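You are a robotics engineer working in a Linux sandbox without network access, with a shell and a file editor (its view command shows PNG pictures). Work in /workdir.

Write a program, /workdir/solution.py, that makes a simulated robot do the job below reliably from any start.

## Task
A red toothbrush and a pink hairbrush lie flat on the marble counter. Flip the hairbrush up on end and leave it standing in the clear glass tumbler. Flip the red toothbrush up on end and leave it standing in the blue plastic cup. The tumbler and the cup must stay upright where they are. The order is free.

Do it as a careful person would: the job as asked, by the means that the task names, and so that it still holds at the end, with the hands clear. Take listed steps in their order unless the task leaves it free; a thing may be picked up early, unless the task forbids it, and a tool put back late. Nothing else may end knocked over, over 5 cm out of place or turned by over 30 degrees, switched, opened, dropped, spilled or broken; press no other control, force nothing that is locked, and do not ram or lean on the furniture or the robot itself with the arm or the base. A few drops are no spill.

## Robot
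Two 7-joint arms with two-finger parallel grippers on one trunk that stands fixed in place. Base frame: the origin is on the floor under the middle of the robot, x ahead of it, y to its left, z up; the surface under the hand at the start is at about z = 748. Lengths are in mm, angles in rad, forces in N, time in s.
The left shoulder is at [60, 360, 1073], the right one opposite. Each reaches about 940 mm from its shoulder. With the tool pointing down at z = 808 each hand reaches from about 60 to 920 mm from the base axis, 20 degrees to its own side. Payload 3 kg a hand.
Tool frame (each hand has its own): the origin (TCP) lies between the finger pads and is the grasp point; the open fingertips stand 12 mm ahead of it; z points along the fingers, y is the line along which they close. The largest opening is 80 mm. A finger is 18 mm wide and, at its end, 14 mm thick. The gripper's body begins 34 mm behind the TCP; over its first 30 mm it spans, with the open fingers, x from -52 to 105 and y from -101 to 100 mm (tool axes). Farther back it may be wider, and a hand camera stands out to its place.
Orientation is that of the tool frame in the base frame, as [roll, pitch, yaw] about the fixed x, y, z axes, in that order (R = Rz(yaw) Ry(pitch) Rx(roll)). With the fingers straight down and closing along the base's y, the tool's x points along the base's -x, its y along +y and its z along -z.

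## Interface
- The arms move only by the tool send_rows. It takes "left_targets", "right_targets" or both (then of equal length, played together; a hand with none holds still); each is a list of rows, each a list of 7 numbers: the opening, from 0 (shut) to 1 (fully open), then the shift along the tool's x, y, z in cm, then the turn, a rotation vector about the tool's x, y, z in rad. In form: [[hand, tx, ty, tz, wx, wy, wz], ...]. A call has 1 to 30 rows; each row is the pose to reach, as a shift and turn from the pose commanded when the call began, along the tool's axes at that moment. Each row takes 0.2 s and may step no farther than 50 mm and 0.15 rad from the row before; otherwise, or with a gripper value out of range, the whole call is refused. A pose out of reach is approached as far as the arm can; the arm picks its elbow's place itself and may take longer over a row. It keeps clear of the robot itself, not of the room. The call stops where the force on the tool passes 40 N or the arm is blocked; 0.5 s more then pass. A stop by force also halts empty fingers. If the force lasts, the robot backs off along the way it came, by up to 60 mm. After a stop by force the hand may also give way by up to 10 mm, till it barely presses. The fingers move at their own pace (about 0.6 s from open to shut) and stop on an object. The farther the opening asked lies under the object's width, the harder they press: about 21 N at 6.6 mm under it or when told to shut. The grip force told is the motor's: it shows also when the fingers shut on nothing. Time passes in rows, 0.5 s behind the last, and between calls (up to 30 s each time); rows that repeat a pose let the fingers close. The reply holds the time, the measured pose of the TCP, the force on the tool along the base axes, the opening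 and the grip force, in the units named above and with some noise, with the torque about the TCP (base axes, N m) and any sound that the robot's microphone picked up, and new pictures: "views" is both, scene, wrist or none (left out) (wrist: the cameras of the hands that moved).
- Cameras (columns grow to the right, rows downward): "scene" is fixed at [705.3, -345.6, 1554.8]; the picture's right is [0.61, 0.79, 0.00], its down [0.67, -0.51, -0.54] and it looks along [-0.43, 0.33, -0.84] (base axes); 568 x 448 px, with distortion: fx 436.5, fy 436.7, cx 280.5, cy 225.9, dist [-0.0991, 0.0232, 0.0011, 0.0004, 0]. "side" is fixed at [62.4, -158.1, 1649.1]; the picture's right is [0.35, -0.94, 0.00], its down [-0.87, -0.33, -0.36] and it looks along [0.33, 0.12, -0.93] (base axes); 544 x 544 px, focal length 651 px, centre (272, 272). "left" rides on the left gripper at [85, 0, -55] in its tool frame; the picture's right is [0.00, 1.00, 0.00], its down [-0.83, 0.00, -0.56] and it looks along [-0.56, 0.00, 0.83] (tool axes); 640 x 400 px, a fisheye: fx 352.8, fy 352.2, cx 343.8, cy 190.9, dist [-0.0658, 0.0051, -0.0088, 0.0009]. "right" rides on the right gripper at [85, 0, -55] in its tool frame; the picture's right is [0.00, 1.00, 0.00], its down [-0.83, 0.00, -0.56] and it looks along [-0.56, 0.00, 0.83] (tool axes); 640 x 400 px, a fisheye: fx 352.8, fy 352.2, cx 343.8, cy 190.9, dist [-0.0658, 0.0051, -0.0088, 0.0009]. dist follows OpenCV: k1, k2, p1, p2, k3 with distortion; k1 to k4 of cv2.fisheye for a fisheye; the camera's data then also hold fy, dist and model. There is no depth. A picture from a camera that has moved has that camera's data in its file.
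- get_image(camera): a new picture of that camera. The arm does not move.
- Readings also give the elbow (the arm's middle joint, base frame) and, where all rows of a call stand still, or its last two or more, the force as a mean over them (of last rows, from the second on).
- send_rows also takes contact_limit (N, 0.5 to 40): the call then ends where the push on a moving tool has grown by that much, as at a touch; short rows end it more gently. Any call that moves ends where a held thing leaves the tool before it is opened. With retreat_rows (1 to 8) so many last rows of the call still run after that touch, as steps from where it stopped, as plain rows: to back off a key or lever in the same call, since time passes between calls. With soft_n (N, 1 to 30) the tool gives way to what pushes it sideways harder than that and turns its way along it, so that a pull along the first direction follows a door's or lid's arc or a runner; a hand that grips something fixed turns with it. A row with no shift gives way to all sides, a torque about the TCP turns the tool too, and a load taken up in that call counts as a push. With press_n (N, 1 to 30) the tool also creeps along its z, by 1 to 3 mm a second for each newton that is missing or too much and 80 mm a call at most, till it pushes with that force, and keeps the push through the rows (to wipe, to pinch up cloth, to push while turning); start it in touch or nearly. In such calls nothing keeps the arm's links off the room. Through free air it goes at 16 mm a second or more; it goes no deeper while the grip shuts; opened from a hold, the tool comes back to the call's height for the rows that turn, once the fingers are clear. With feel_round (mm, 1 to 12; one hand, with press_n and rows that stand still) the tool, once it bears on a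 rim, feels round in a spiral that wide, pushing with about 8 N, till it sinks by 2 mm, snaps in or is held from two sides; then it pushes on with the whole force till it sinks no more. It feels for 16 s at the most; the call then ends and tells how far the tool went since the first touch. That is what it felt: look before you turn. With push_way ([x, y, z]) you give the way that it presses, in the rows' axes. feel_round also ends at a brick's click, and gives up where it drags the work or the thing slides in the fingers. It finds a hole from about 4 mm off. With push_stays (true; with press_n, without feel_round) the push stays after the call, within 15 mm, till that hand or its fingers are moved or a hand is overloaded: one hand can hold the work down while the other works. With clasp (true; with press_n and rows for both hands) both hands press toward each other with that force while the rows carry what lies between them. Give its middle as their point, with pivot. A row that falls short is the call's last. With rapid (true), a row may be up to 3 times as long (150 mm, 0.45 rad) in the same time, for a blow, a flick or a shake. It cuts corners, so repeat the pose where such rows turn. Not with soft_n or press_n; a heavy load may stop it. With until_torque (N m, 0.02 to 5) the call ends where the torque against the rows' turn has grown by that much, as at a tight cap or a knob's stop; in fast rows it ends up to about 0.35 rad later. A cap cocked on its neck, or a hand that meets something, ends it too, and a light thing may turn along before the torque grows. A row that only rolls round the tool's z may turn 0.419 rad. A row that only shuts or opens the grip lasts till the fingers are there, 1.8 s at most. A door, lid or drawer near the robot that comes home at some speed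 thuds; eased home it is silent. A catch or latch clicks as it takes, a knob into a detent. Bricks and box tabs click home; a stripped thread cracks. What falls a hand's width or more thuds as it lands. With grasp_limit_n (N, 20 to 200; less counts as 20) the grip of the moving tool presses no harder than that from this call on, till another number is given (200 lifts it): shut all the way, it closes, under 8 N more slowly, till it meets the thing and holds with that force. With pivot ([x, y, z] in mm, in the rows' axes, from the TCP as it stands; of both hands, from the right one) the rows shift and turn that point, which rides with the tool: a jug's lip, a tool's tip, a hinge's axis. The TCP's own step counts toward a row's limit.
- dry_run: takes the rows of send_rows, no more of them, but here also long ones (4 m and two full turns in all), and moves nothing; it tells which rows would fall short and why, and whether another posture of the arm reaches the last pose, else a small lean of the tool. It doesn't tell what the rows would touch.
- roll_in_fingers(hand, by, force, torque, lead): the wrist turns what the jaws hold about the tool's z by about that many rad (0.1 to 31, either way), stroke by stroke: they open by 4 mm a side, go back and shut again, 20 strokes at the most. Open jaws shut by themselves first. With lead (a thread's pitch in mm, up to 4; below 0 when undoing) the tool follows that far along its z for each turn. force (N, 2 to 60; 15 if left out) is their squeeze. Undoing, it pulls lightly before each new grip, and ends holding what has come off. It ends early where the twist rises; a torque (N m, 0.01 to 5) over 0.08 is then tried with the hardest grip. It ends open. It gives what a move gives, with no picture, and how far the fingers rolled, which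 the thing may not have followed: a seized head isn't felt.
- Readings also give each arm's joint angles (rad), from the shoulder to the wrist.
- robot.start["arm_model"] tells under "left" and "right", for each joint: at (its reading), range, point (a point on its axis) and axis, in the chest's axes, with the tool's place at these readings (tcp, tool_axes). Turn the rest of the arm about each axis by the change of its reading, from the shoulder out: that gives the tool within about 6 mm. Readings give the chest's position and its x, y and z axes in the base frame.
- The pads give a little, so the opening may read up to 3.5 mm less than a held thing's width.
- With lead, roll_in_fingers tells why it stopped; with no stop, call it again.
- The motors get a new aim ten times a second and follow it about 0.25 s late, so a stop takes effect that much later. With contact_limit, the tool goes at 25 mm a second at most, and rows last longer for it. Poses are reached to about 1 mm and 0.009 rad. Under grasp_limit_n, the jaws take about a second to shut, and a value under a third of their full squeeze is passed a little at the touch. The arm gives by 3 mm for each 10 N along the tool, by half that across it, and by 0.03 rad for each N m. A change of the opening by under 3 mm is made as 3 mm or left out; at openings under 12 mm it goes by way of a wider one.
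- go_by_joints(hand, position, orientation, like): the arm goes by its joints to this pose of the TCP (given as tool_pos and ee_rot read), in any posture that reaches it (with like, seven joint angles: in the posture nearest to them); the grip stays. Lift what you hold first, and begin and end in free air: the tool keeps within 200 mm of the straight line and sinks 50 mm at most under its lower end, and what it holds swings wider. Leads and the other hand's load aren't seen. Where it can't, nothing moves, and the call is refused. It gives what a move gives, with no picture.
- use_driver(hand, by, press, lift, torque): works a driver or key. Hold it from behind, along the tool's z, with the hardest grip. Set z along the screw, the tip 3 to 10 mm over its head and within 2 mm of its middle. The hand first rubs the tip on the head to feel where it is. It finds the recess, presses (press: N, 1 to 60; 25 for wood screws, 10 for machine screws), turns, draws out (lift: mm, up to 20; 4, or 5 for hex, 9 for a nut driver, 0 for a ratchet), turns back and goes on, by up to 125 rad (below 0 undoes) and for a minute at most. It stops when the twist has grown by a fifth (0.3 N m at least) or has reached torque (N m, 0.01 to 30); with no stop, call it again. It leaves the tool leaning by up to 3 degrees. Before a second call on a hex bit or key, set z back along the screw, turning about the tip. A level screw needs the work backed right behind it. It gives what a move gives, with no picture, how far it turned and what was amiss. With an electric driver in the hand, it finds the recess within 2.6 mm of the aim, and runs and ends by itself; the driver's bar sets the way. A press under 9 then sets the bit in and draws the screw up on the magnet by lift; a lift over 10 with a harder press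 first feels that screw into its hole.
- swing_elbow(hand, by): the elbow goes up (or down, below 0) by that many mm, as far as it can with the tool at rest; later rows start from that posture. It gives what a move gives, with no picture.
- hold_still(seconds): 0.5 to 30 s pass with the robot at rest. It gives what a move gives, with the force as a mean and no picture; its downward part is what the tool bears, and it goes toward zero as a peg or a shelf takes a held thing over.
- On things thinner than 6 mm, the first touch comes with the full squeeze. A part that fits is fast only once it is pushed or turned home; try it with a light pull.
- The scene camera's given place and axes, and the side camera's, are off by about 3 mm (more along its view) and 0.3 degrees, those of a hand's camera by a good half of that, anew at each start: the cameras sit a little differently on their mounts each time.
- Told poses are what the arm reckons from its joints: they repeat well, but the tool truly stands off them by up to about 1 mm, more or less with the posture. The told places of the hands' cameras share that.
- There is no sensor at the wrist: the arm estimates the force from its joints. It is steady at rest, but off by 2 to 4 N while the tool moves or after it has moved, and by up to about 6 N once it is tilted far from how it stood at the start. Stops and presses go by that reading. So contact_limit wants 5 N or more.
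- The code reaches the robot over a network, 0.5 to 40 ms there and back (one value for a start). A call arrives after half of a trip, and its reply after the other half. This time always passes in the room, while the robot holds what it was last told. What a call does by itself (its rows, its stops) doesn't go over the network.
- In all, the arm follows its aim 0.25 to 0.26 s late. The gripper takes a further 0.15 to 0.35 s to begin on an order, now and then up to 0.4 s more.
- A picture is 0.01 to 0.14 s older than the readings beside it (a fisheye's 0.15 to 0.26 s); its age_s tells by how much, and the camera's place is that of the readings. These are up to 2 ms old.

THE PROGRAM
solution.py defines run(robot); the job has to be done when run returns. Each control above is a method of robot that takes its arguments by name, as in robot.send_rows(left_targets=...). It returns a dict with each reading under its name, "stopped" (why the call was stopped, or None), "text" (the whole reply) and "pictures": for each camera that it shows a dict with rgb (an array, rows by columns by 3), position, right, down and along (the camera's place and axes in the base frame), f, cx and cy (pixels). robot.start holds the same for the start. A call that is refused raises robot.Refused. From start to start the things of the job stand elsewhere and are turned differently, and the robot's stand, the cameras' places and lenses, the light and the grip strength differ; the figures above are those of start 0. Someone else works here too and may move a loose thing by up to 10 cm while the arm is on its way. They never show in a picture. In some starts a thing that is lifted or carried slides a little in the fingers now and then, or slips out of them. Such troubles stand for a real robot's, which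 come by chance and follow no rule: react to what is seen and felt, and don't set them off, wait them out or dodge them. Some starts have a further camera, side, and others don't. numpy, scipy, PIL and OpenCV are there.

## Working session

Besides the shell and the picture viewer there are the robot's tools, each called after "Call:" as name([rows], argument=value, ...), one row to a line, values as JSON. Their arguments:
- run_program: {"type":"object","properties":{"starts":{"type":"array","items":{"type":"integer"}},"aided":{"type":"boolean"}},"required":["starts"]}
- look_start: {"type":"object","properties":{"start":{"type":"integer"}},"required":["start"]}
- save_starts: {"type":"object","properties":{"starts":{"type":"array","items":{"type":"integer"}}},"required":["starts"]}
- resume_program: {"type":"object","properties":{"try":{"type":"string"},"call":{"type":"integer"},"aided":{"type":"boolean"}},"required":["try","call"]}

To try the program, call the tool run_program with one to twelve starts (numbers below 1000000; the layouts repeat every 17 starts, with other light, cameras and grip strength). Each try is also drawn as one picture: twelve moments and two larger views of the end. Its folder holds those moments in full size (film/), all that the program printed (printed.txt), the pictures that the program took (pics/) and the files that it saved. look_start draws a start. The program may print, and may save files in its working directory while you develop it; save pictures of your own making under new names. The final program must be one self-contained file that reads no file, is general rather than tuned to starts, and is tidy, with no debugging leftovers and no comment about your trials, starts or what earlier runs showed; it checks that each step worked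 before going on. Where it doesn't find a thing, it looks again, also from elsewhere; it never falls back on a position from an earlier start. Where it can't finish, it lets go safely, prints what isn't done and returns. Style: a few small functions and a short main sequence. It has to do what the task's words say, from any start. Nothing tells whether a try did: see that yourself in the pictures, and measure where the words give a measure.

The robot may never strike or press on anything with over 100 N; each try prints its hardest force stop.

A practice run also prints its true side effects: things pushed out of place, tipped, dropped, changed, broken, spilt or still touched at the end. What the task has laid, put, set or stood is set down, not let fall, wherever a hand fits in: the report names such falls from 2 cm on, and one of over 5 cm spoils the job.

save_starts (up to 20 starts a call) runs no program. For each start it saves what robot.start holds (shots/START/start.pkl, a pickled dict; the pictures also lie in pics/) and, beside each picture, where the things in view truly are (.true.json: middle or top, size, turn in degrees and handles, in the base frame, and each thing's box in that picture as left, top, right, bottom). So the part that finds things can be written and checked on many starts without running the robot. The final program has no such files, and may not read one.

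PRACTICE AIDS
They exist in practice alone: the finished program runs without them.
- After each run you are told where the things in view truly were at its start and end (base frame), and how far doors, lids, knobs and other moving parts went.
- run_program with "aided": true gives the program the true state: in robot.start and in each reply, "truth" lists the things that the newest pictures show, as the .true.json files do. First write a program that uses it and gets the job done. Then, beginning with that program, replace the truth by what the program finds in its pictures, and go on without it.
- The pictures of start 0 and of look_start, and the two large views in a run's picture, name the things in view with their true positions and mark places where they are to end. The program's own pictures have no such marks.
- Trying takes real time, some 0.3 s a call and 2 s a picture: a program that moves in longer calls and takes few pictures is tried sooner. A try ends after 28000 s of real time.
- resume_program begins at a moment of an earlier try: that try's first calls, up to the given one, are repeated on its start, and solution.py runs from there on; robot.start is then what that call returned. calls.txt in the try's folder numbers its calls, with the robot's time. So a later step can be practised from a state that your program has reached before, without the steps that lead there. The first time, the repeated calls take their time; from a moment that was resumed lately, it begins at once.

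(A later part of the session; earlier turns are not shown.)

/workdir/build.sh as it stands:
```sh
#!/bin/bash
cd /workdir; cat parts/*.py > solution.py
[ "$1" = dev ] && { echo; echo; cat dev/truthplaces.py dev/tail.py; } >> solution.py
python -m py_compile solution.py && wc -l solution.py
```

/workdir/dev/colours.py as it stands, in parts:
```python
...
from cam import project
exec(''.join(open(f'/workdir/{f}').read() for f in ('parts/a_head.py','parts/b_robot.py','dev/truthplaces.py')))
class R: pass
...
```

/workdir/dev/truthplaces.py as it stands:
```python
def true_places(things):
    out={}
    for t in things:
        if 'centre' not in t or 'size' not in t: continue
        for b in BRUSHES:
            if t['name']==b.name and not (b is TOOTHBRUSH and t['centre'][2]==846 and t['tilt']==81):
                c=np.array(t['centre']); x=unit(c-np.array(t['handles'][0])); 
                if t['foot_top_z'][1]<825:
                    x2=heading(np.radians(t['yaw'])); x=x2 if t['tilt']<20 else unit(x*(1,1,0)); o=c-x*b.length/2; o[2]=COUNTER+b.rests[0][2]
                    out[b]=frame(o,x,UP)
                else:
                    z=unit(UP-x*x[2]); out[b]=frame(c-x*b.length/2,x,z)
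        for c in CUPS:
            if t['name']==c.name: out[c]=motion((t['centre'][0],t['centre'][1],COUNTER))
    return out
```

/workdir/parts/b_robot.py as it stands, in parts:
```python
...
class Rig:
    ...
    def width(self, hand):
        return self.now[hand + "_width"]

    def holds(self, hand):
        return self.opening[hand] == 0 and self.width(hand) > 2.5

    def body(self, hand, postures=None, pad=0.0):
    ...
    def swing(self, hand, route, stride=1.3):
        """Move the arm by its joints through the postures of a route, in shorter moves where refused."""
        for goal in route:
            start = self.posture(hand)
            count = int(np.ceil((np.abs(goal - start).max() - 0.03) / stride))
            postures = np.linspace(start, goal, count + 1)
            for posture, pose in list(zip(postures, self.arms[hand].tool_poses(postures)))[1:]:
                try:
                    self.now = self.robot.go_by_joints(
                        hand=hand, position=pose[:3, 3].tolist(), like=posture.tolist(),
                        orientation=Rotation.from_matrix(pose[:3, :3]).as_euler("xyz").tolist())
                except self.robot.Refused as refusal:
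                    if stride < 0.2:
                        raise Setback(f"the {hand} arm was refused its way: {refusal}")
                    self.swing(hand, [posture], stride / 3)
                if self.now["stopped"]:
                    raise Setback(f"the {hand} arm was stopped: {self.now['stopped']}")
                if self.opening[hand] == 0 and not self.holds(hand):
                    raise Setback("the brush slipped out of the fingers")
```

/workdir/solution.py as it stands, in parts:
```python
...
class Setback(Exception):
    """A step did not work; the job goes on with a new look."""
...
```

```bash
cd /workdir && sed -n 1,140p runs/026_start106/trace.txt | cut -c1-220
```

```text
   3.8    survey plast OK n4 m0.82 e0.27 [ 432. -101.  748.]   
   3.8    survey tumbl OK n4 m0.35 e0.05 [294. -57. 748.]   
   3.8    survey tooth OK n8 m0.73 e0.31 [ 423. -318.  753.] (array([-0.96,  0.27,  0.  ]), 'roll 0')  err [-3. -3.  0. -3. -0.  0.]
   3.8    survey hairb OK n8 m0.74 e0.30 [322. 276. 757.] (array([0.11, 0.99, 0.  ]), 'roll 0')  err [-1.  1.  0.  1.  1.  0.]
   3.8 SURVEY missing [] cpu 6.5
   3.8 PLAN toothbrush left stand cost 8.9 d 147 tilt 8 side 1 toward -144 cpu 2.5
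  24.1  watcher at [  -2. -256.  706.] cpu 0.2
  24.1    aim m0.94 d3 err [-4.  1.  0. -3.  3.  0.]
  29.5    aim m0.85 d3 err [-6.  1.  0. -6.  2.  0.]
  34.4  pick None w 9.5
  34.4    stopped send_rows stopped in row 4 (left hand): the held thing left the tool; the commanded pose is now the measured one
  35.6 Setback: the toothbrush slipped out of the fingers.
  41.5    let_go tooth OK n2 m0.88 e0.62 [ 421. -316.  753.] (array([-0.96,  0.29,  0.  ]), 'roll 0') d2 err [-2.  1.  0. -3. -0.  0.]
  49.9    survey plast OK n1 m0.82 e0.27 [ 434. -101.  748.]  d2 err [0. 1.]
  49.9    survey tumbl OK n1 m0.37 e0.07 [296. -57. 748.]  d2 err [-0. -1.]
  49.9    survey tooth OK n2 m0.78 e0.34 [ 421. -318.  753.] (array([-0.96,  0.29,  0.  ]), 'roll 0') d2 err [-1. -1.  0. -2. -2.  0.]
  49.9    survey hairb OK n2 m0.73 e0.30 [322. 276. 757.] (array([0.11, 0.99, 0.  ]), 'roll 0') d0 err [-1.  1.  0.  0.  1.  0.]
  49.9 SURVEY missing [] cpu 1.0
  49.9 PLAN toothbrush left stand cost 8.8 d 142 tilt 16 side 1 toward -144 cpu 2.5
  63.8  watcher at [  -3. -256.  706.] cpu 0.2
  63.8    aim m0.93 d2 err [-2.  1.  0. -3. -0.  0.]
  68.4    aim m0.86 d5 err [-7.  1.  0. -7.  2.  0.]
  73.1  pick None w 8.0
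  80.2    insert plast OK n1 m0.82 e0.08 [ 436. -100.  748.]  d4 err [2. 2.]
  80.2    held m0.66 e0.25 butt [ 2.6  1.5 -2.2] deg [ 1.8 -0.8 -0.5] err [  7.   4.   0. -11.  -8.  -0.]
  85.6    insert plast OK n1 m0.78 e0.07 [436. -99. 748.]  d4 err [2. 3.]
  85.6    held m0.53 e0.15 butt [ 2.3 -0.  -0.6] deg [ 0.4 -0.1  0.2] err [  7.   5.   3. -11.  -9.   2.]
  89.4  insert True w 7.0
  95.2    let_go tooth OK n1 m0.71 e0.47 [448. -92. 758.] (array([-0.33, -0.25,  0.91]), 'roll 1') d17 err [ 1. -2.  8. -7. -4.  5.]
 103.4    survey plast OK n1 m0.79 e0.24 [ 434. -101.  748.]  d1 err [-0.  1.]
 103.4    survey tumbl OK n1 m0.38 e0.07 [296. -57. 748.]  d2 err [-0. -1.]
 103.4    survey tooth OK n8 m0.55 e0.14 [454. -82. 758.] (array([-0.41, -0.34,  0.85]), 'roll -3') d16 err [  7.   9.   8. -15. -11.  -7.]
 103.4    survey hairb OK n2 m0.73 e0.30 [322. 276. 757.] (array([0.11, 0.99, 0.  ]), 'roll 0') d0 err [-1.  1.  0.  0.  1.  0.]
 103.4 SURVEY missing [] cpu 2.5
 103.4 PLAN hairbrush left stand cost 9.0 d 170 tilt 8 side 1 toward 18 cpu 1.6
 118.3  watcher at [ 151. -250.  309.] cpu 0.2
 118.3    aim m0.90 d1 err [-1.  2.  0.  1.  2.  0.]
 122.2    aim m0.77 d2 err [-2.  3.  0.  3.  3.  0.]
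 127.6  pick None w 67.2
 130.1    stopped go_by_joints stopped (left hand): the held thing left the tool; the commanded pose is now the measured one
 130.1    posture off [-0.44 -0.29 -0.26  0.29  0.13 -0.43 -0.14]
 132.0 Setback: the left arm was stopped: stopped (left hand): the held thing left the tool; the commanded pose is now the measured one.
 133.1  lay_back None w 0.0
 139.3    let_go hairb OK n33 m0.47 e0.07 [ 106. -434.  757.] (array([0.39, 0.92, 0.  ]), 'roll 0') d743 err [-465. -779.    0. -584. -667.    0.]
 153.1    survey plast OK n1 m0.82 e0.25 [ 434. -100.  748.]  d2 err [-0.  2.]
 153.1    survey tumbl OK n1 m0.37 e0.07 [295. -56. 748.]  d1 err [-1. -0.]
 153.1    survey tooth OK n8 m0.53 e0.13 [453. -85. 757.] (array([-0.4 , -0.32,  0.86]), 'roll -0') d4 err [  5.   5.   7. -15. -11.  -6.]
 153.1    survey hairb NO n34 m0.33 e0.04 [492. 341. 757.] (array([0.92, 0.39, 0.  ]), 'roll 0') d865 err [-79.  -5.   0. -74. -16.   0.]
 170.8    survey hairb OK n34 m0.38 e0.15 [455. 351. 760.] (array([0.97, 0.21, 0.12]), 'roll -116') d858 err [-117.    5.    3. -100.  -49.   32.]
 170.8 SURVEY missing [] cpu 26.3
 170.8 PLAN hairbrush left stand cost 9.8 d 125 tilt 8 side 1 toward 18 cpu 1.4
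 195.7  watcher at [ 123. -201.  387.] cpu 0.3
 195.7    aim m0.24 d25 err [-95.   5.   3. -77. -58.  32.]
 195.7 Setback: the hairbrush no longer lies where it did.
 201.1    let_go hairb NO n32 m0.31 e0.01 [ 244. -433.  757.] (array([-0.35,  0.94,  0.  ]), 'roll 0') d811 err [-328. -778.    0. -621. -662.    0.]
 216.1    survey plast OK n1 m0.82 e0.25 [ 434. -101.  748.]  d1 err [-0.  1.]
 216.1    survey tumbl OK n1 m0.36 e0.06 [295. -58. 748.]  d1 err [-1. -2.]
 216.1    survey tooth OK n8 m0.55 e0.14 [455. -85. 756.] (array([-0.41, -0.33,  0.85]), 'roll 6') d3 err [  7.   5.   6. -16. -12.  -9.]
 216.1    survey hairb NO n34 m0.32 e0.04 [492. 340. 757.] (array([0.92, 0.39, 0.  ]), 'roll 0') d52 err [-80.  -5.   0. -75. -16.   0.]
 232.4    survey hairb OK n34 m0.39 e0.15 [454. 349. 760.] (array([0.97, 0.22, 0.12]), 'roll -116') d3 err [-118.    4.    3. -102.  -47.   32.]
 232.4 SURVEY missing [] cpu 24.7
 232.4 PLAN hairbrush left stand cost 10.4 d 123 tilt 0 side 1 toward 18 cpu 1.3
 259.1  watcher at [ 151. -251.  309.] cpu 0.3
 259.1    aim m0.30 d38 err [-82.  -8.   3. -71. -41.  32.]
 259.1 Setback: the hairbrush no longer lies where it did.
 264.6    let_go hairb OK n34 m0.45 e0.08 [  83. -421.  757.] (array([0.53, 0.85, 0.  ]), 'roll 0') d855 err [-489. -767.    0. -574. -671.    0.]
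 282.2    survey plast OK n1 m0.81 e0.25 [ 434. -100.  748.]  d2 err [-0.  2.]
 282.2    survey tumbl OK n1 m0.38 e0.07 [295. -57. 748.]  d1 err [-1. -1.]
 282.2    survey tooth OK n8 m0.53 e0.13 [453. -85. 753.] (array([-0.38, -0.32,  0.87]), 'roll 27') d4 err [  6.   6.   3. -12. -10.  -8.]
 282.2    survey hairb OK n34 m0.34 e0.04 [492. 341. 757.] (array([0.92, 0.39, 0.  ]), 'roll 0') d865 err [-80.  -5.   0. -74. -16.   0.]
 282.2 SURVEY missing [] cpu 12.6
 282.2 PLAN hairbrush left stand cost 9.9 d 166 tilt -8 side 1 toward 18 cpu 2.0
 309.1  watcher at [ 205. -343.  365.] cpu 0.3
 309.1    aim m0.04 d24 err [-78.  -2.   0. -83.   7.   0.]
 309.1    aim m0.26 d51 err [-68.  29.   0. -71.  34.   0.]
 309.1 Setback: the hairbrush no longer lies where it did.
 314.8    let_go hairb OK n34 m0.45 e0.13 [549. 363. 760.] (array([0.97, 0.23, 0.12]), 'roll -116') d76 err [-23.  17.   3.  -7. -31.  32.]
 331.8    survey plast OK n1 m0.81 e0.25 [ 434. -100.  748.]  d2 err [0. 2.]
 331.8    survey tumbl OK n1 m0.35 e0.06 [296. -57. 748.]  d1 err [-0. -1.]
 331.8    survey tooth OK n8 m0.55 e0.14 [454. -84. 755.] (array([-0.4 , -0.32,  0.86]), 'roll -10') d3 err [  6.   6.   5. -14.  -9.  -8.]
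 331.8    survey hairb OK n34 m0.33 e0.04 [491. 341. 757.] (array([0.92, 0.39, 0.  ]), 'roll 0') d77 err [-81.  -5.   0. -75. -17.   0.]
 331.8 SURVEY missing [] cpu 13.0
 331.8 PLAN hairbrush left stand cost 9.6 d 168 tilt -0 side 1 toward 18 cpu 2.0
 360.2  watcher at [ 204. -342.  366.] cpu 0.2
 360.2    aim m0.02 d20 err [-85.  -1.   0. -86.   1.   0.]
 360.2    aim m0.27 d52 err [-68.  29.   0. -71.  35.   0.]
 360.2 Setback: the hairbrush no longer lies where it did.
 365.9    let_go hairb OK n34 m0.48 e0.12 [588. 355. 757.] (array([0.89, 0.46, 0.  ]), 'roll 0') d98 err [16.  9.  0. 13. 16.  0.]
 383.0    survey plast OK n1 m0.81 e0.25 [ 434. -100.  748.]  d2 err [-0.  2.]
 383.0    survey tumbl OK n1 m0.38 e0.07 [296. -56. 748.]  d2 err [-0. -0.]
 383.0    survey tooth OK n8 m0.50 e0.13 [455. -85. 757.] (array([-0.42, -0.32,  0.85]), 'roll 4') d3 err [  8.   5.   7. -16. -10.  -7.]
 383.0    survey hairb OK n34 m0.34 e0.05 [491. 341. 757.] (array([0.92, 0.39, 0.  ]), 'roll 0') d98 err [-80.  -5.   0. -75. -16.   0.]
 383.0 SURVEY missing [] cpu 13.5
 383.0 PLAN hairbrush left stand cost 9.9 d 152 tilt 8 side 1 toward 18 cpu 2.1
 409.6  watcher at [ 122. -201.  387.] cpu 0.2
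 409.6    aim m0.02 d26 err [-77.  -5.   0. -84.   8.   0.]
 409.6    aim m0.13 d31 err [-79.  26.   0. -74.  15.   0.]
 409.6 Setback: the hairbrush no longer lies where it did.
 413.6    let_go hairb NO n32 m0.31 e0.03 [ 159. -279.  757.] (array([0.13, 0.99, 0.  ]), 'roll 0') d704 err [-413. -625.    0. -592. -495.    0.]
 428.2    survey plast OK n1 m0.81 e0.25 [ 434. -101.  748.]  d2 err [0. 1.]
 428.2    survey tumbl OK n1 m0.36 e0.06 [296. -57. 748.]  d2 err [ 0. -1.]
 428.2    survey tooth OK n8 m0.54 e0.13 [453. -83. 754.] (array([-0.38, -0.34,  0.86]), 'roll 24') d4 err [  5.   7.   4. -12. -11.  -8.]
 428.2    survey hairb OK n34 m0.33 e0.04 [494. 341. 757.] (array([0.92, 0.39, 0.  ]), 'roll 0') d3 err [-78.  -5.   0. -73. -15.   0.]
 428.2 SURVEY missing [] cpu 13.2
 428.2 PLAN hairbrush left stand cost 10.1 d 150 tilt -0 side 1 toward 18 cpu 2.0
 453.4  watcher at [ 122. -200.  388.] cpu 0.3
 453.4    aim m0.04 d24 err [-81.  -1.   0. -84.   6.   0.]
 453.4    aim m0.13 d32 err [-78.  27.   0. -72.  15.   0.]
 453.4 Setback: the hairbrush no longer lies where it did.
 459.1    let_go hairb OK n34 m0.45 e0.10 [586. 354. 757.] (array([0.88, 0.47, 0.  ]), 'roll 0') d93 err [14.  8.  0. 10. 16.  0.]
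 474.4    survey plast OK n1 m0.81 e0.25 [ 434. -101.  748.]  d2 err [0. 1.]
 474.4    survey tumbl OK n1 m0.37 e0.06 [296. -57. 748.]  d1 err [-0. -1.]
 474.4    survey tooth OK n8 m0.55 e0.14 [454. -84. 756.] (array([-0.41, -0.33,  0.85]), 'roll 3') d3 err [  7.   7.   6. -15. -11.  -8.]
 474.4    survey hairb OK n34 m0.33 e0.04 [492. 342. 757.] (array([0.92, 0.38, 0.  ]), 'roll 0') d95 err [-80.  -4.   0. -74. -17.   0.]
 474.4 SURVEY missing [] cpu 13.4
 474.4 PLAN hairbrush left stand cost 11.8 d 136 tilt -0 side 1 toward 18 cpu 2.0
 500.7  watcher at [ 122. -201.  387.] cpu 0.3
 500.7    aim m0.03 d26 err [-85.  -3.   0. -89.   5.   0.]
 500.7    aim m0.13 d31 err [-79.  26.   0. -74.  14.   0.]
 500.7 Setback: the hairbrush no longer lies where it did.
 506.4    let_go hairb OK n34 m0.31 e0.04 [806. 473. 760.] (array([-0.9 , -0.42,  0.12]), 'roll -116') d341 err [ 235.  127.    3. -187.  -73.   32.]
 522.0    survey plast OK n1 m0.81 e0.25 [ 434. -101.  748.]  d2 err [0. 1.]
 522.0    survey tumbl OK n1 m0.37 e0.06 [296. -57. 748.]  d1 err [-0. -1.]
 522.0    survey tooth OK n8 m0.52 e0.14 [454. -84. 753.] (array([-0.4 , -0.32,  0.86]), 'roll -2') d3 err [  7.   7.   3. -14.  -9. -10.]
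 522.0    survey hairb OK n34 m0.33 e0.04 [492. 341. 757.] (array([0.92, 0.39, 0.  ]), 'roll 0') d341 err [-80.  -5.   0. -75. -16.   0.]
 522.0 SURVEY missing [] cpu 13.6
 522.0 PLAN hairbrush left stand cost 11.6 d 148 tilt -8 side 1 toward 18 cpu 2.0
 547.5  watcher at [ 123. -200.  387.] cpu 0.3
 547.5    aim m0.04 d24 err [-85.  -2.   0. -88.   4.   0.]
 547.5    aim m0.07 d21 err [-80.  15.   0. -76.   5.   0.]
 547.5 Setback: the hairbrush no longer lies where it did.
 553.3    let_go hairb OK n34 m0.44 e0.13 [531. 347. 760.] (array([0.95, 0.3 , 0.12]), 'roll -116') d57 err [-41.   2.   3. -29. -32.  32.]
 568.5    survey plast OK n1 m0.81 e0.25 [ 435. -101.  748.]  d2 err [1. 1.]
 568.5    survey tumbl OK n1 m0.37 e0.06 [296. -57. 748.]  d2 err [ 0. -1.]
 568.5    survey tooth OK n8 m0.54 e0.14 [456. -84. 753.] (array([-0.4 , -0.32,  0.86]), 'roll -2') d1 err [  8.   7.   3. -13.  -9. -11.]
 568.5    survey hairb OK n34 m0.34 e0.04 [491. 341. 757.] (array([0.92, 0.38, 0.  ]), 'roll 0') d57 err [-81.  -5.   0. -75. -17.   0.]
 568.5 SURVEY missing [] cpu 13.5
 568.5 PLAN hairbrush left stand cost 10.8 d 138 tilt 8 side 1 toward 0 cpu 2.0
 597.3  watcher at [ 152. -251.  309.] cpu 0.3
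 597.3    aim m0.02 d26 err [-82.  -4.   0. -87.   6.   0.]
```

```bash
cd /workdir && for f in runs/0*/trace.txt; do grep -A3 "stopped .*left the tool" $f | grep -v "^--" | cut -c1-130 | sed "s|^|$(echo $f | cut -d/ -f2) |"; done | grep -v "let_go\|survey\|posture off" | head -120
```

```text
005_start13     lifted t 32.6 w 0.0 grip 33.6 F [0.3, -0.5, -0.6] centre in tool [ 22.23  12.19 126.6 ] handle [-12.71   9.16 143.27] tilt 25 
005_start13     hover t 35.7 w 0.0 grip 33.8 F [-2.8, -2.9, -1.7] centre in tool [-216.99  323.57  170.62] handle [-231.77  295.98  150.19] ti
005_start13 LOST
005_start13 toothbrush right stand 11.249825083581872
005_start13     lifted t 89.7 w 0.0 grip 32.4 F [-2.7, 0.1, 0.5] centre in tool [-14.82   3.55 118.32] handle [ 21.07   3.15 131.81] tilt 5 ft
005_start13     hover t 94.8 w 0.0 grip 33.0 F [-1.2, -1.1, 0.8] centre in tool [ 358.3   133.6  -251.94] handle [ 351.07  135.21 -215.13] til
005_start13 LOST
005_start13 hairbrush left stand 8.00891982307691
005_start16     lifted t 15.1 w 0.0 grip 21.1 F [0.1, 0.0, 0.1] centre in tool [  6.98   1.62 107.81] handle [ 43.99   0.81 118.34] tilt 4 ftz
005_start16     hover t 19.8 w 0.0 grip 20.8 F [2.8, -3.3, -2.2] centre in tool [ 367.03  145.63 -319.24] handle [ 361.79  166.66 -288.44] til
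005_start16 LOST
005_start16 toothbrush right stand 10.790412435505033
005_start16     lifted t 73.4 w 0.0 grip 21.3 F [0.9, 0.0, 0.3] centre in tool [  5.28   2.   107.16] handle [ 41.98   0.4  117.71] tilt 4 ftz
005_start16     hover t 78.0 w 0.0 grip 21.5 F [1.6, -1.5, -1.6] centre in tool [ 368.26  138.33 -327.81] handle [ 362.78  159.33 -296.02] til
005_start16 LOST
005_start16 toothbrush right stand 10.785213843981296
006_start16     d138 tilt0 w0 7.3 z 881 t 44.0 w 0.0 grip 18.8 F [-0.2, -0.5, 0.2] centre in tool [-24.98  18.02 124.32] handle [ 10.58   3.91
006_start16    on the way down stopped in row 6 (right hand): the held thing left the tool; the commanded pose is now the measured one
006_start16     d138 tilt10 w0 0.0 z 833 t 52.4 w 0.0 grip 0.1 F [-0.4, -0.4, 1.7] centre in tool [-3.14 -1.83 75.6 ] handle [ 33.84 -10.16  8
006_start16    on the way down stopped in row 3 (right hand): the force on the tool passed its limit at 40 N (the readings are from after the 
006_start16     d60 tilt0 w0 14.5 z 881 t 62.3 w 14.5 grip 27.3 F [0.2, 0.8, -1.6] centre in tool [-34.99  -0.74   3.73] handle [3.01 0.   7.8
007_start13     d60 tilt0 w0 14.0 z 880 t 128.3 w 0.0 grip 33.9 F [0.2, -0.1, -1.2] centre in tool [ 33.39  -1.31 124.01] handle [ -4.68  -1.1
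007_start13     d138 tilt10 w0 7.3 z 762 t 137.6 w 7.3 grip 44.2 F [-0.1, -0.9, 1.2] centre in tool [-44.34  -0.13  13.16] handle [-80.63   0.
007_start13     d60 tilt0 w0 14.0 z 881 t 149.7 w 14.0 grip 43.7 F [-1.1, -0.5, 0.1] centre in tool [35.45 -0.96  4.66] handle [-2.97  0.58  8
007_start13     d138 tilt10 w0 0.0 z 882 t 163.8 w 0.0 grip 33.6 F [-0.1, -1.0, 0.6] centre in tool [-22.71  -0.29 131.78] handle [-59.04   0.
012_start13   28.6    stopped go_by_joints stopped (right hand): the held thing left the tool; the commanded pose is now the measured one
012_start13   29.8 Setback: the right arm was stopped: stopped (right hand): the held thing left the tool; the commanded pose is now the measu
012_start13   65.5    stopped go_by_joints stopped (right hand): the held thing left the tool; the commanded pose is now the measured one
012_start13   67.2 Setback: the right arm was stopped: stopped (right hand): the held thing left the tool; the commanded pose is now the measu
012_start13  104.5    stopped go_by_joints stopped (right hand): the held thing left the tool; the commanded pose is now the measured one
012_start13  106.2 Setback: the right arm was stopped: stopped (right hand): the held thing left the tool; the commanded pose is now the measu
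013_start16   33.6    stopped go_by_joints stopped (right hand): the held thing left the tool; the commanded pose is now the measured one
013_start16   34.6 Setback: the right arm was stopped: stopped (right hand): the held thing left the tool; the commanded pose is now the measu
013_start16  121.3    stopped send_rows stopped in row 6 (left hand): the held thing left the tool; the commanded pose is now the measured one
013_start16  123.1 Setback: the hairbrush slipped out of the fingers.
014_start12   70.2    stopped send_rows stopped in row 5 (left hand): the held thing left the tool; the commanded pose is now the measured one
014_start12   71.5 Setback: the toothbrush slipped out of the fingers.
014_start12  111.7    stopped send_rows stopped in row 5 (left hand): the held thing left the tool; the commanded pose is now the measured one
014_start12  113.1 Setback: the toothbrush slipped out of the fingers.
014_start2   76.1    stopped send_rows stopped in row 5 (right hand): the held thing left the tool; the commanded pose is now the measured on
014_start2   77.4 Setback: the toothbrush slipped out of the fingers.
014_start2  114.4    stopped send_rows stopped in row 6 (left hand): the held thing left the tool; the commanded pose is now the measured one
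014_start2  116.2 Setback: the toothbrush slipped out of the fingers.
014_start2  153.1    stopped send_rows stopped in row 6 (left hand): the held thing left the tool; the commanded pose is now the measured one
014_start2  154.8 Setback: the toothbrush slipped out of the fingers.
014_start4   47.0    stopped send_rows stopped in row 3 (left hand): the held thing left the tool; the commanded pose is now the measured one
014_start4   48.3 Setback: the toothbrush slipped out of the fingers.
014_start4  139.5    stopped send_rows stopped in row 3 (left hand): the held thing left the tool; the commanded pose is now the measured one
014_start4  143.7 Setback: the brush slipped out of the fingers.
014_start9   77.1    stopped send_rows stopped in row 3 (left hand): the held thing left the tool; the commanded pose is now the measured one
014_start9   78.7 Setback: the hairbrush slipped out of the fingers.
019_start30   28.5    stopped send_rows stopped in row 6 (right hand): the held thing left the tool; the commanded pose is now the measured on
019_start30   30.1 Setback: the toothbrush slipped out of the fingers.
019_start32   29.5    stopped send_rows stopped in row 5 (left hand): the held thing left the tool; the commanded pose is now the measured one
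019_start32   30.8 Setback: the toothbrush slipped out of the fingers.
020_start36  105.4    stopped send_rows stopped in row 5 (left hand): the held thing left the tool; the commanded pose is now the measured one
020_start36  106.7 Setback: the toothbrush slipped out of the fingers.
020_start36  144.7    stopped send_rows stopped in row 6 (left hand): the held thing left the tool; the commanded pose is now the measured one
020_start36  146.3 Setback: the toothbrush slipped out of the fingers.
020_start36  182.4    stopped send_rows stopped in row 5 (left hand): the held thing left the tool; the commanded pose is now the measured one
020_start36  183.9 Setback: the toothbrush slipped out of the fingers.
020_start36  216.0    stopped send_rows stopped in row 6 (left hand): the held thing left the tool; the commanded pose is now the measured one
020_start36  217.6 Setback: the toothbrush slipped out of the fingers.
020_start42   75.0    stopped send_rows stopped in row 4 (left hand): the held thing left the tool; the commanded pose is now the measured one
020_start42   76.2 Setback: the toothbrush slipped out of the fingers.
020_start45   33.6    stopped send_rows stopped in row 6 (left hand): the held thing left the tool; the commanded pose is now the measured one
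020_start45   35.4 Setback: the hairbrush slipped out of the fingers.
020_start45  160.4    stopped send_rows stopped in row 7 (right hand): the held thing left the tool; the commanded pose is now the measured on
020_start45  162.1 Setback: the toothbrush slipped out of the fingers.
021_start48   45.0    stopped send_rows stopped in row 9 (left hand): the held thing left the tool; the commanded pose is now the measured one
021_start48   47.5 Setback: the toothbrush slipped out of the fingers.
021_start48  175.8    stopped send_rows stopped in row 10 (right hand): the held thing left the tool; the commanded pose is now the measured o
021_start48  178.2 Setback: the toothbrush slipped out of the fingers.
021_start49   38.8    stopped go_by_joints stopped (left hand): the held thing left the tool; the commanded pose is now the measured one
021_start49   41.8 Setback: the left arm was stopped: stopped (left hand): the held thing left the tool; the commanded pose is now the measure
021_start49   81.3    stopped send_rows stopped in row 5 (right hand): the held thing left the tool; the commanded pose is now the measured on
021_start49   82.7 Setback: the toothbrush slipped out of the fingers.
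021_start50   32.6    stopped send_rows stopped in row 7 (right hand): the held thing left the tool; the commanded pose is now the measured on
021_start50   34.4 Setback: the toothbrush slipped out of the fingers.
021_start61  148.2    stopped go_by_joints stopped (right hand): the held thing left the tool; the commanded pose is now the measured one
021_start61  149.9 Setback: the right arm was stopped: stopped (right hand): the held thing left the tool; the commanded pose is now the measu
021_start61  151.3  lay_back None w 0.0
023_start61   86.1    stopped send_rows stopped in row 5 (right hand): the held thing left the tool; the commanded pose is now the measured on
023_start61   87.5 Setback: the toothbrush slipped out of the fingers.
023_start61  132.5    stopped go_by_joints stopped (right hand): the held thing left the tool; the commanded pose is now the measured one
023_start61  134.3 Setback: the right arm was stopped: stopped (right hand): the held thing left the tool; the commanded pose is now the measu
023_start61  176.6    stopped send_rows stopped in row 9 (right hand): the held thing left the tool; the commanded pose is now the measured on
023_start61  178.7 Setback: the toothbrush slipped out of the fingers.
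023_start61  276.5    stopped send_rows stopped in row 6 (right hand): the held thing left the tool; the commanded pose is now the measured on
023_start61  280.2 DROP w 0.0
023_start61  284.5 LANDED {'name': 'hairbrush', 'centre': [452.0, 251.0, 768.0], 'size': [234.0, 68.0, 40.0], 'yaw': -136.0, 'tilt': 3, 'foot_
023_start61  284.5 Setback: dropped for practice.
026_start100   89.7    stopped send_rows stopped in row 4 (left hand): the held thing left the tool; the commanded pose is now the measured one
026_start100   92.7 Setback: the brush slipped out of the fingers.
026_start106   34.4    stopped send_rows stopped in row 4 (left hand): the held thing left the tool; the commanded pose is now the measured one
026_start106   35.6 Setback: the toothbrush slipped out of the fingers.
026_start106  130.1    stopped go_by_joints stopped (left hand): the held thing left the tool; the commanded pose is now the measured one
026_start106  132.0 Setback: the left arm was stopped: stopped (left hand): the held thing left the tool; the commanded pose is now the measure
026_start106  133.1  lay_back None w 0.0
026_start107   95.2    stopped send_rows stopped in row 5 (left hand): the held thing left the tool; the commanded pose is now the measured one
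026_start107   99.2 Setback: the brush slipped out of the fingers.
026_start109   93.7    stopped send_rows stopped in row 9 (right hand): the held thing left the tool; the commanded pose is now the measured on
026_start109   98.8 Setback: the brush slipped out of the fingers.
026_start111   80.9    stopped send_rows stopped in row 9 (right hand): the held thing left the tool; the commanded pose is now the measured on
026_start111   83.1 Setback: the toothbrush slipped out of the fingers.
026_start111  131.1    stopped send_rows stopped in row 7 (right hand): the held thing left the tool; the commanded pose is now the measured on
026_start111  132.8 Setback: the toothbrush slipped out of the fingers.
```

```bash
cd /workdir && python - <<'E'
import re
p='parts/b_robot.py'; s=open(p).read()
s=s.replace('''        return self.opening[hand] == 0 and self.width(hand) > 2.5
''','''        slipped = "left the tool" in (self.now.get("stopped") or "")
        return self.opening[hand] == 0 and self.width(hand) > 2.5 and not slipped
''')
s=s.replace('''                if self.now["stopped"]:
                    raise Setback(f"the {hand} arm was stopped: {self.now['stopped']}")
                if self.opening[hand] == 0 and not self.holds(hand):
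                    raise Setback("the brush slipped out of the fingers")
''','''                if self.opening[hand] == 0 and not self.holds(hand):
                    raise Setback("the brush slipped out of the fingers")
                if self.now["stopped"]:
                    raise Setback(f"the {hand} arm was stopped: {self.now['stopped']}")
''')
open(p,'w').write(s)
E
grep -n "opening\[hand\] = opening" -B2 -A3 parts/b_robot.py; ./build.sh; cp -r parts parts_v28; cp solution.py solution_v28.txt
```

```text
152-
153-    def grip(self, hand, opening):
154:        self.opening[hand] = opening
155-        self.send(hand, np.zeros((5, 6)))
156-
157-    def slide(self, hand, pose, step=15.0, **options):
1208 solution.py
```

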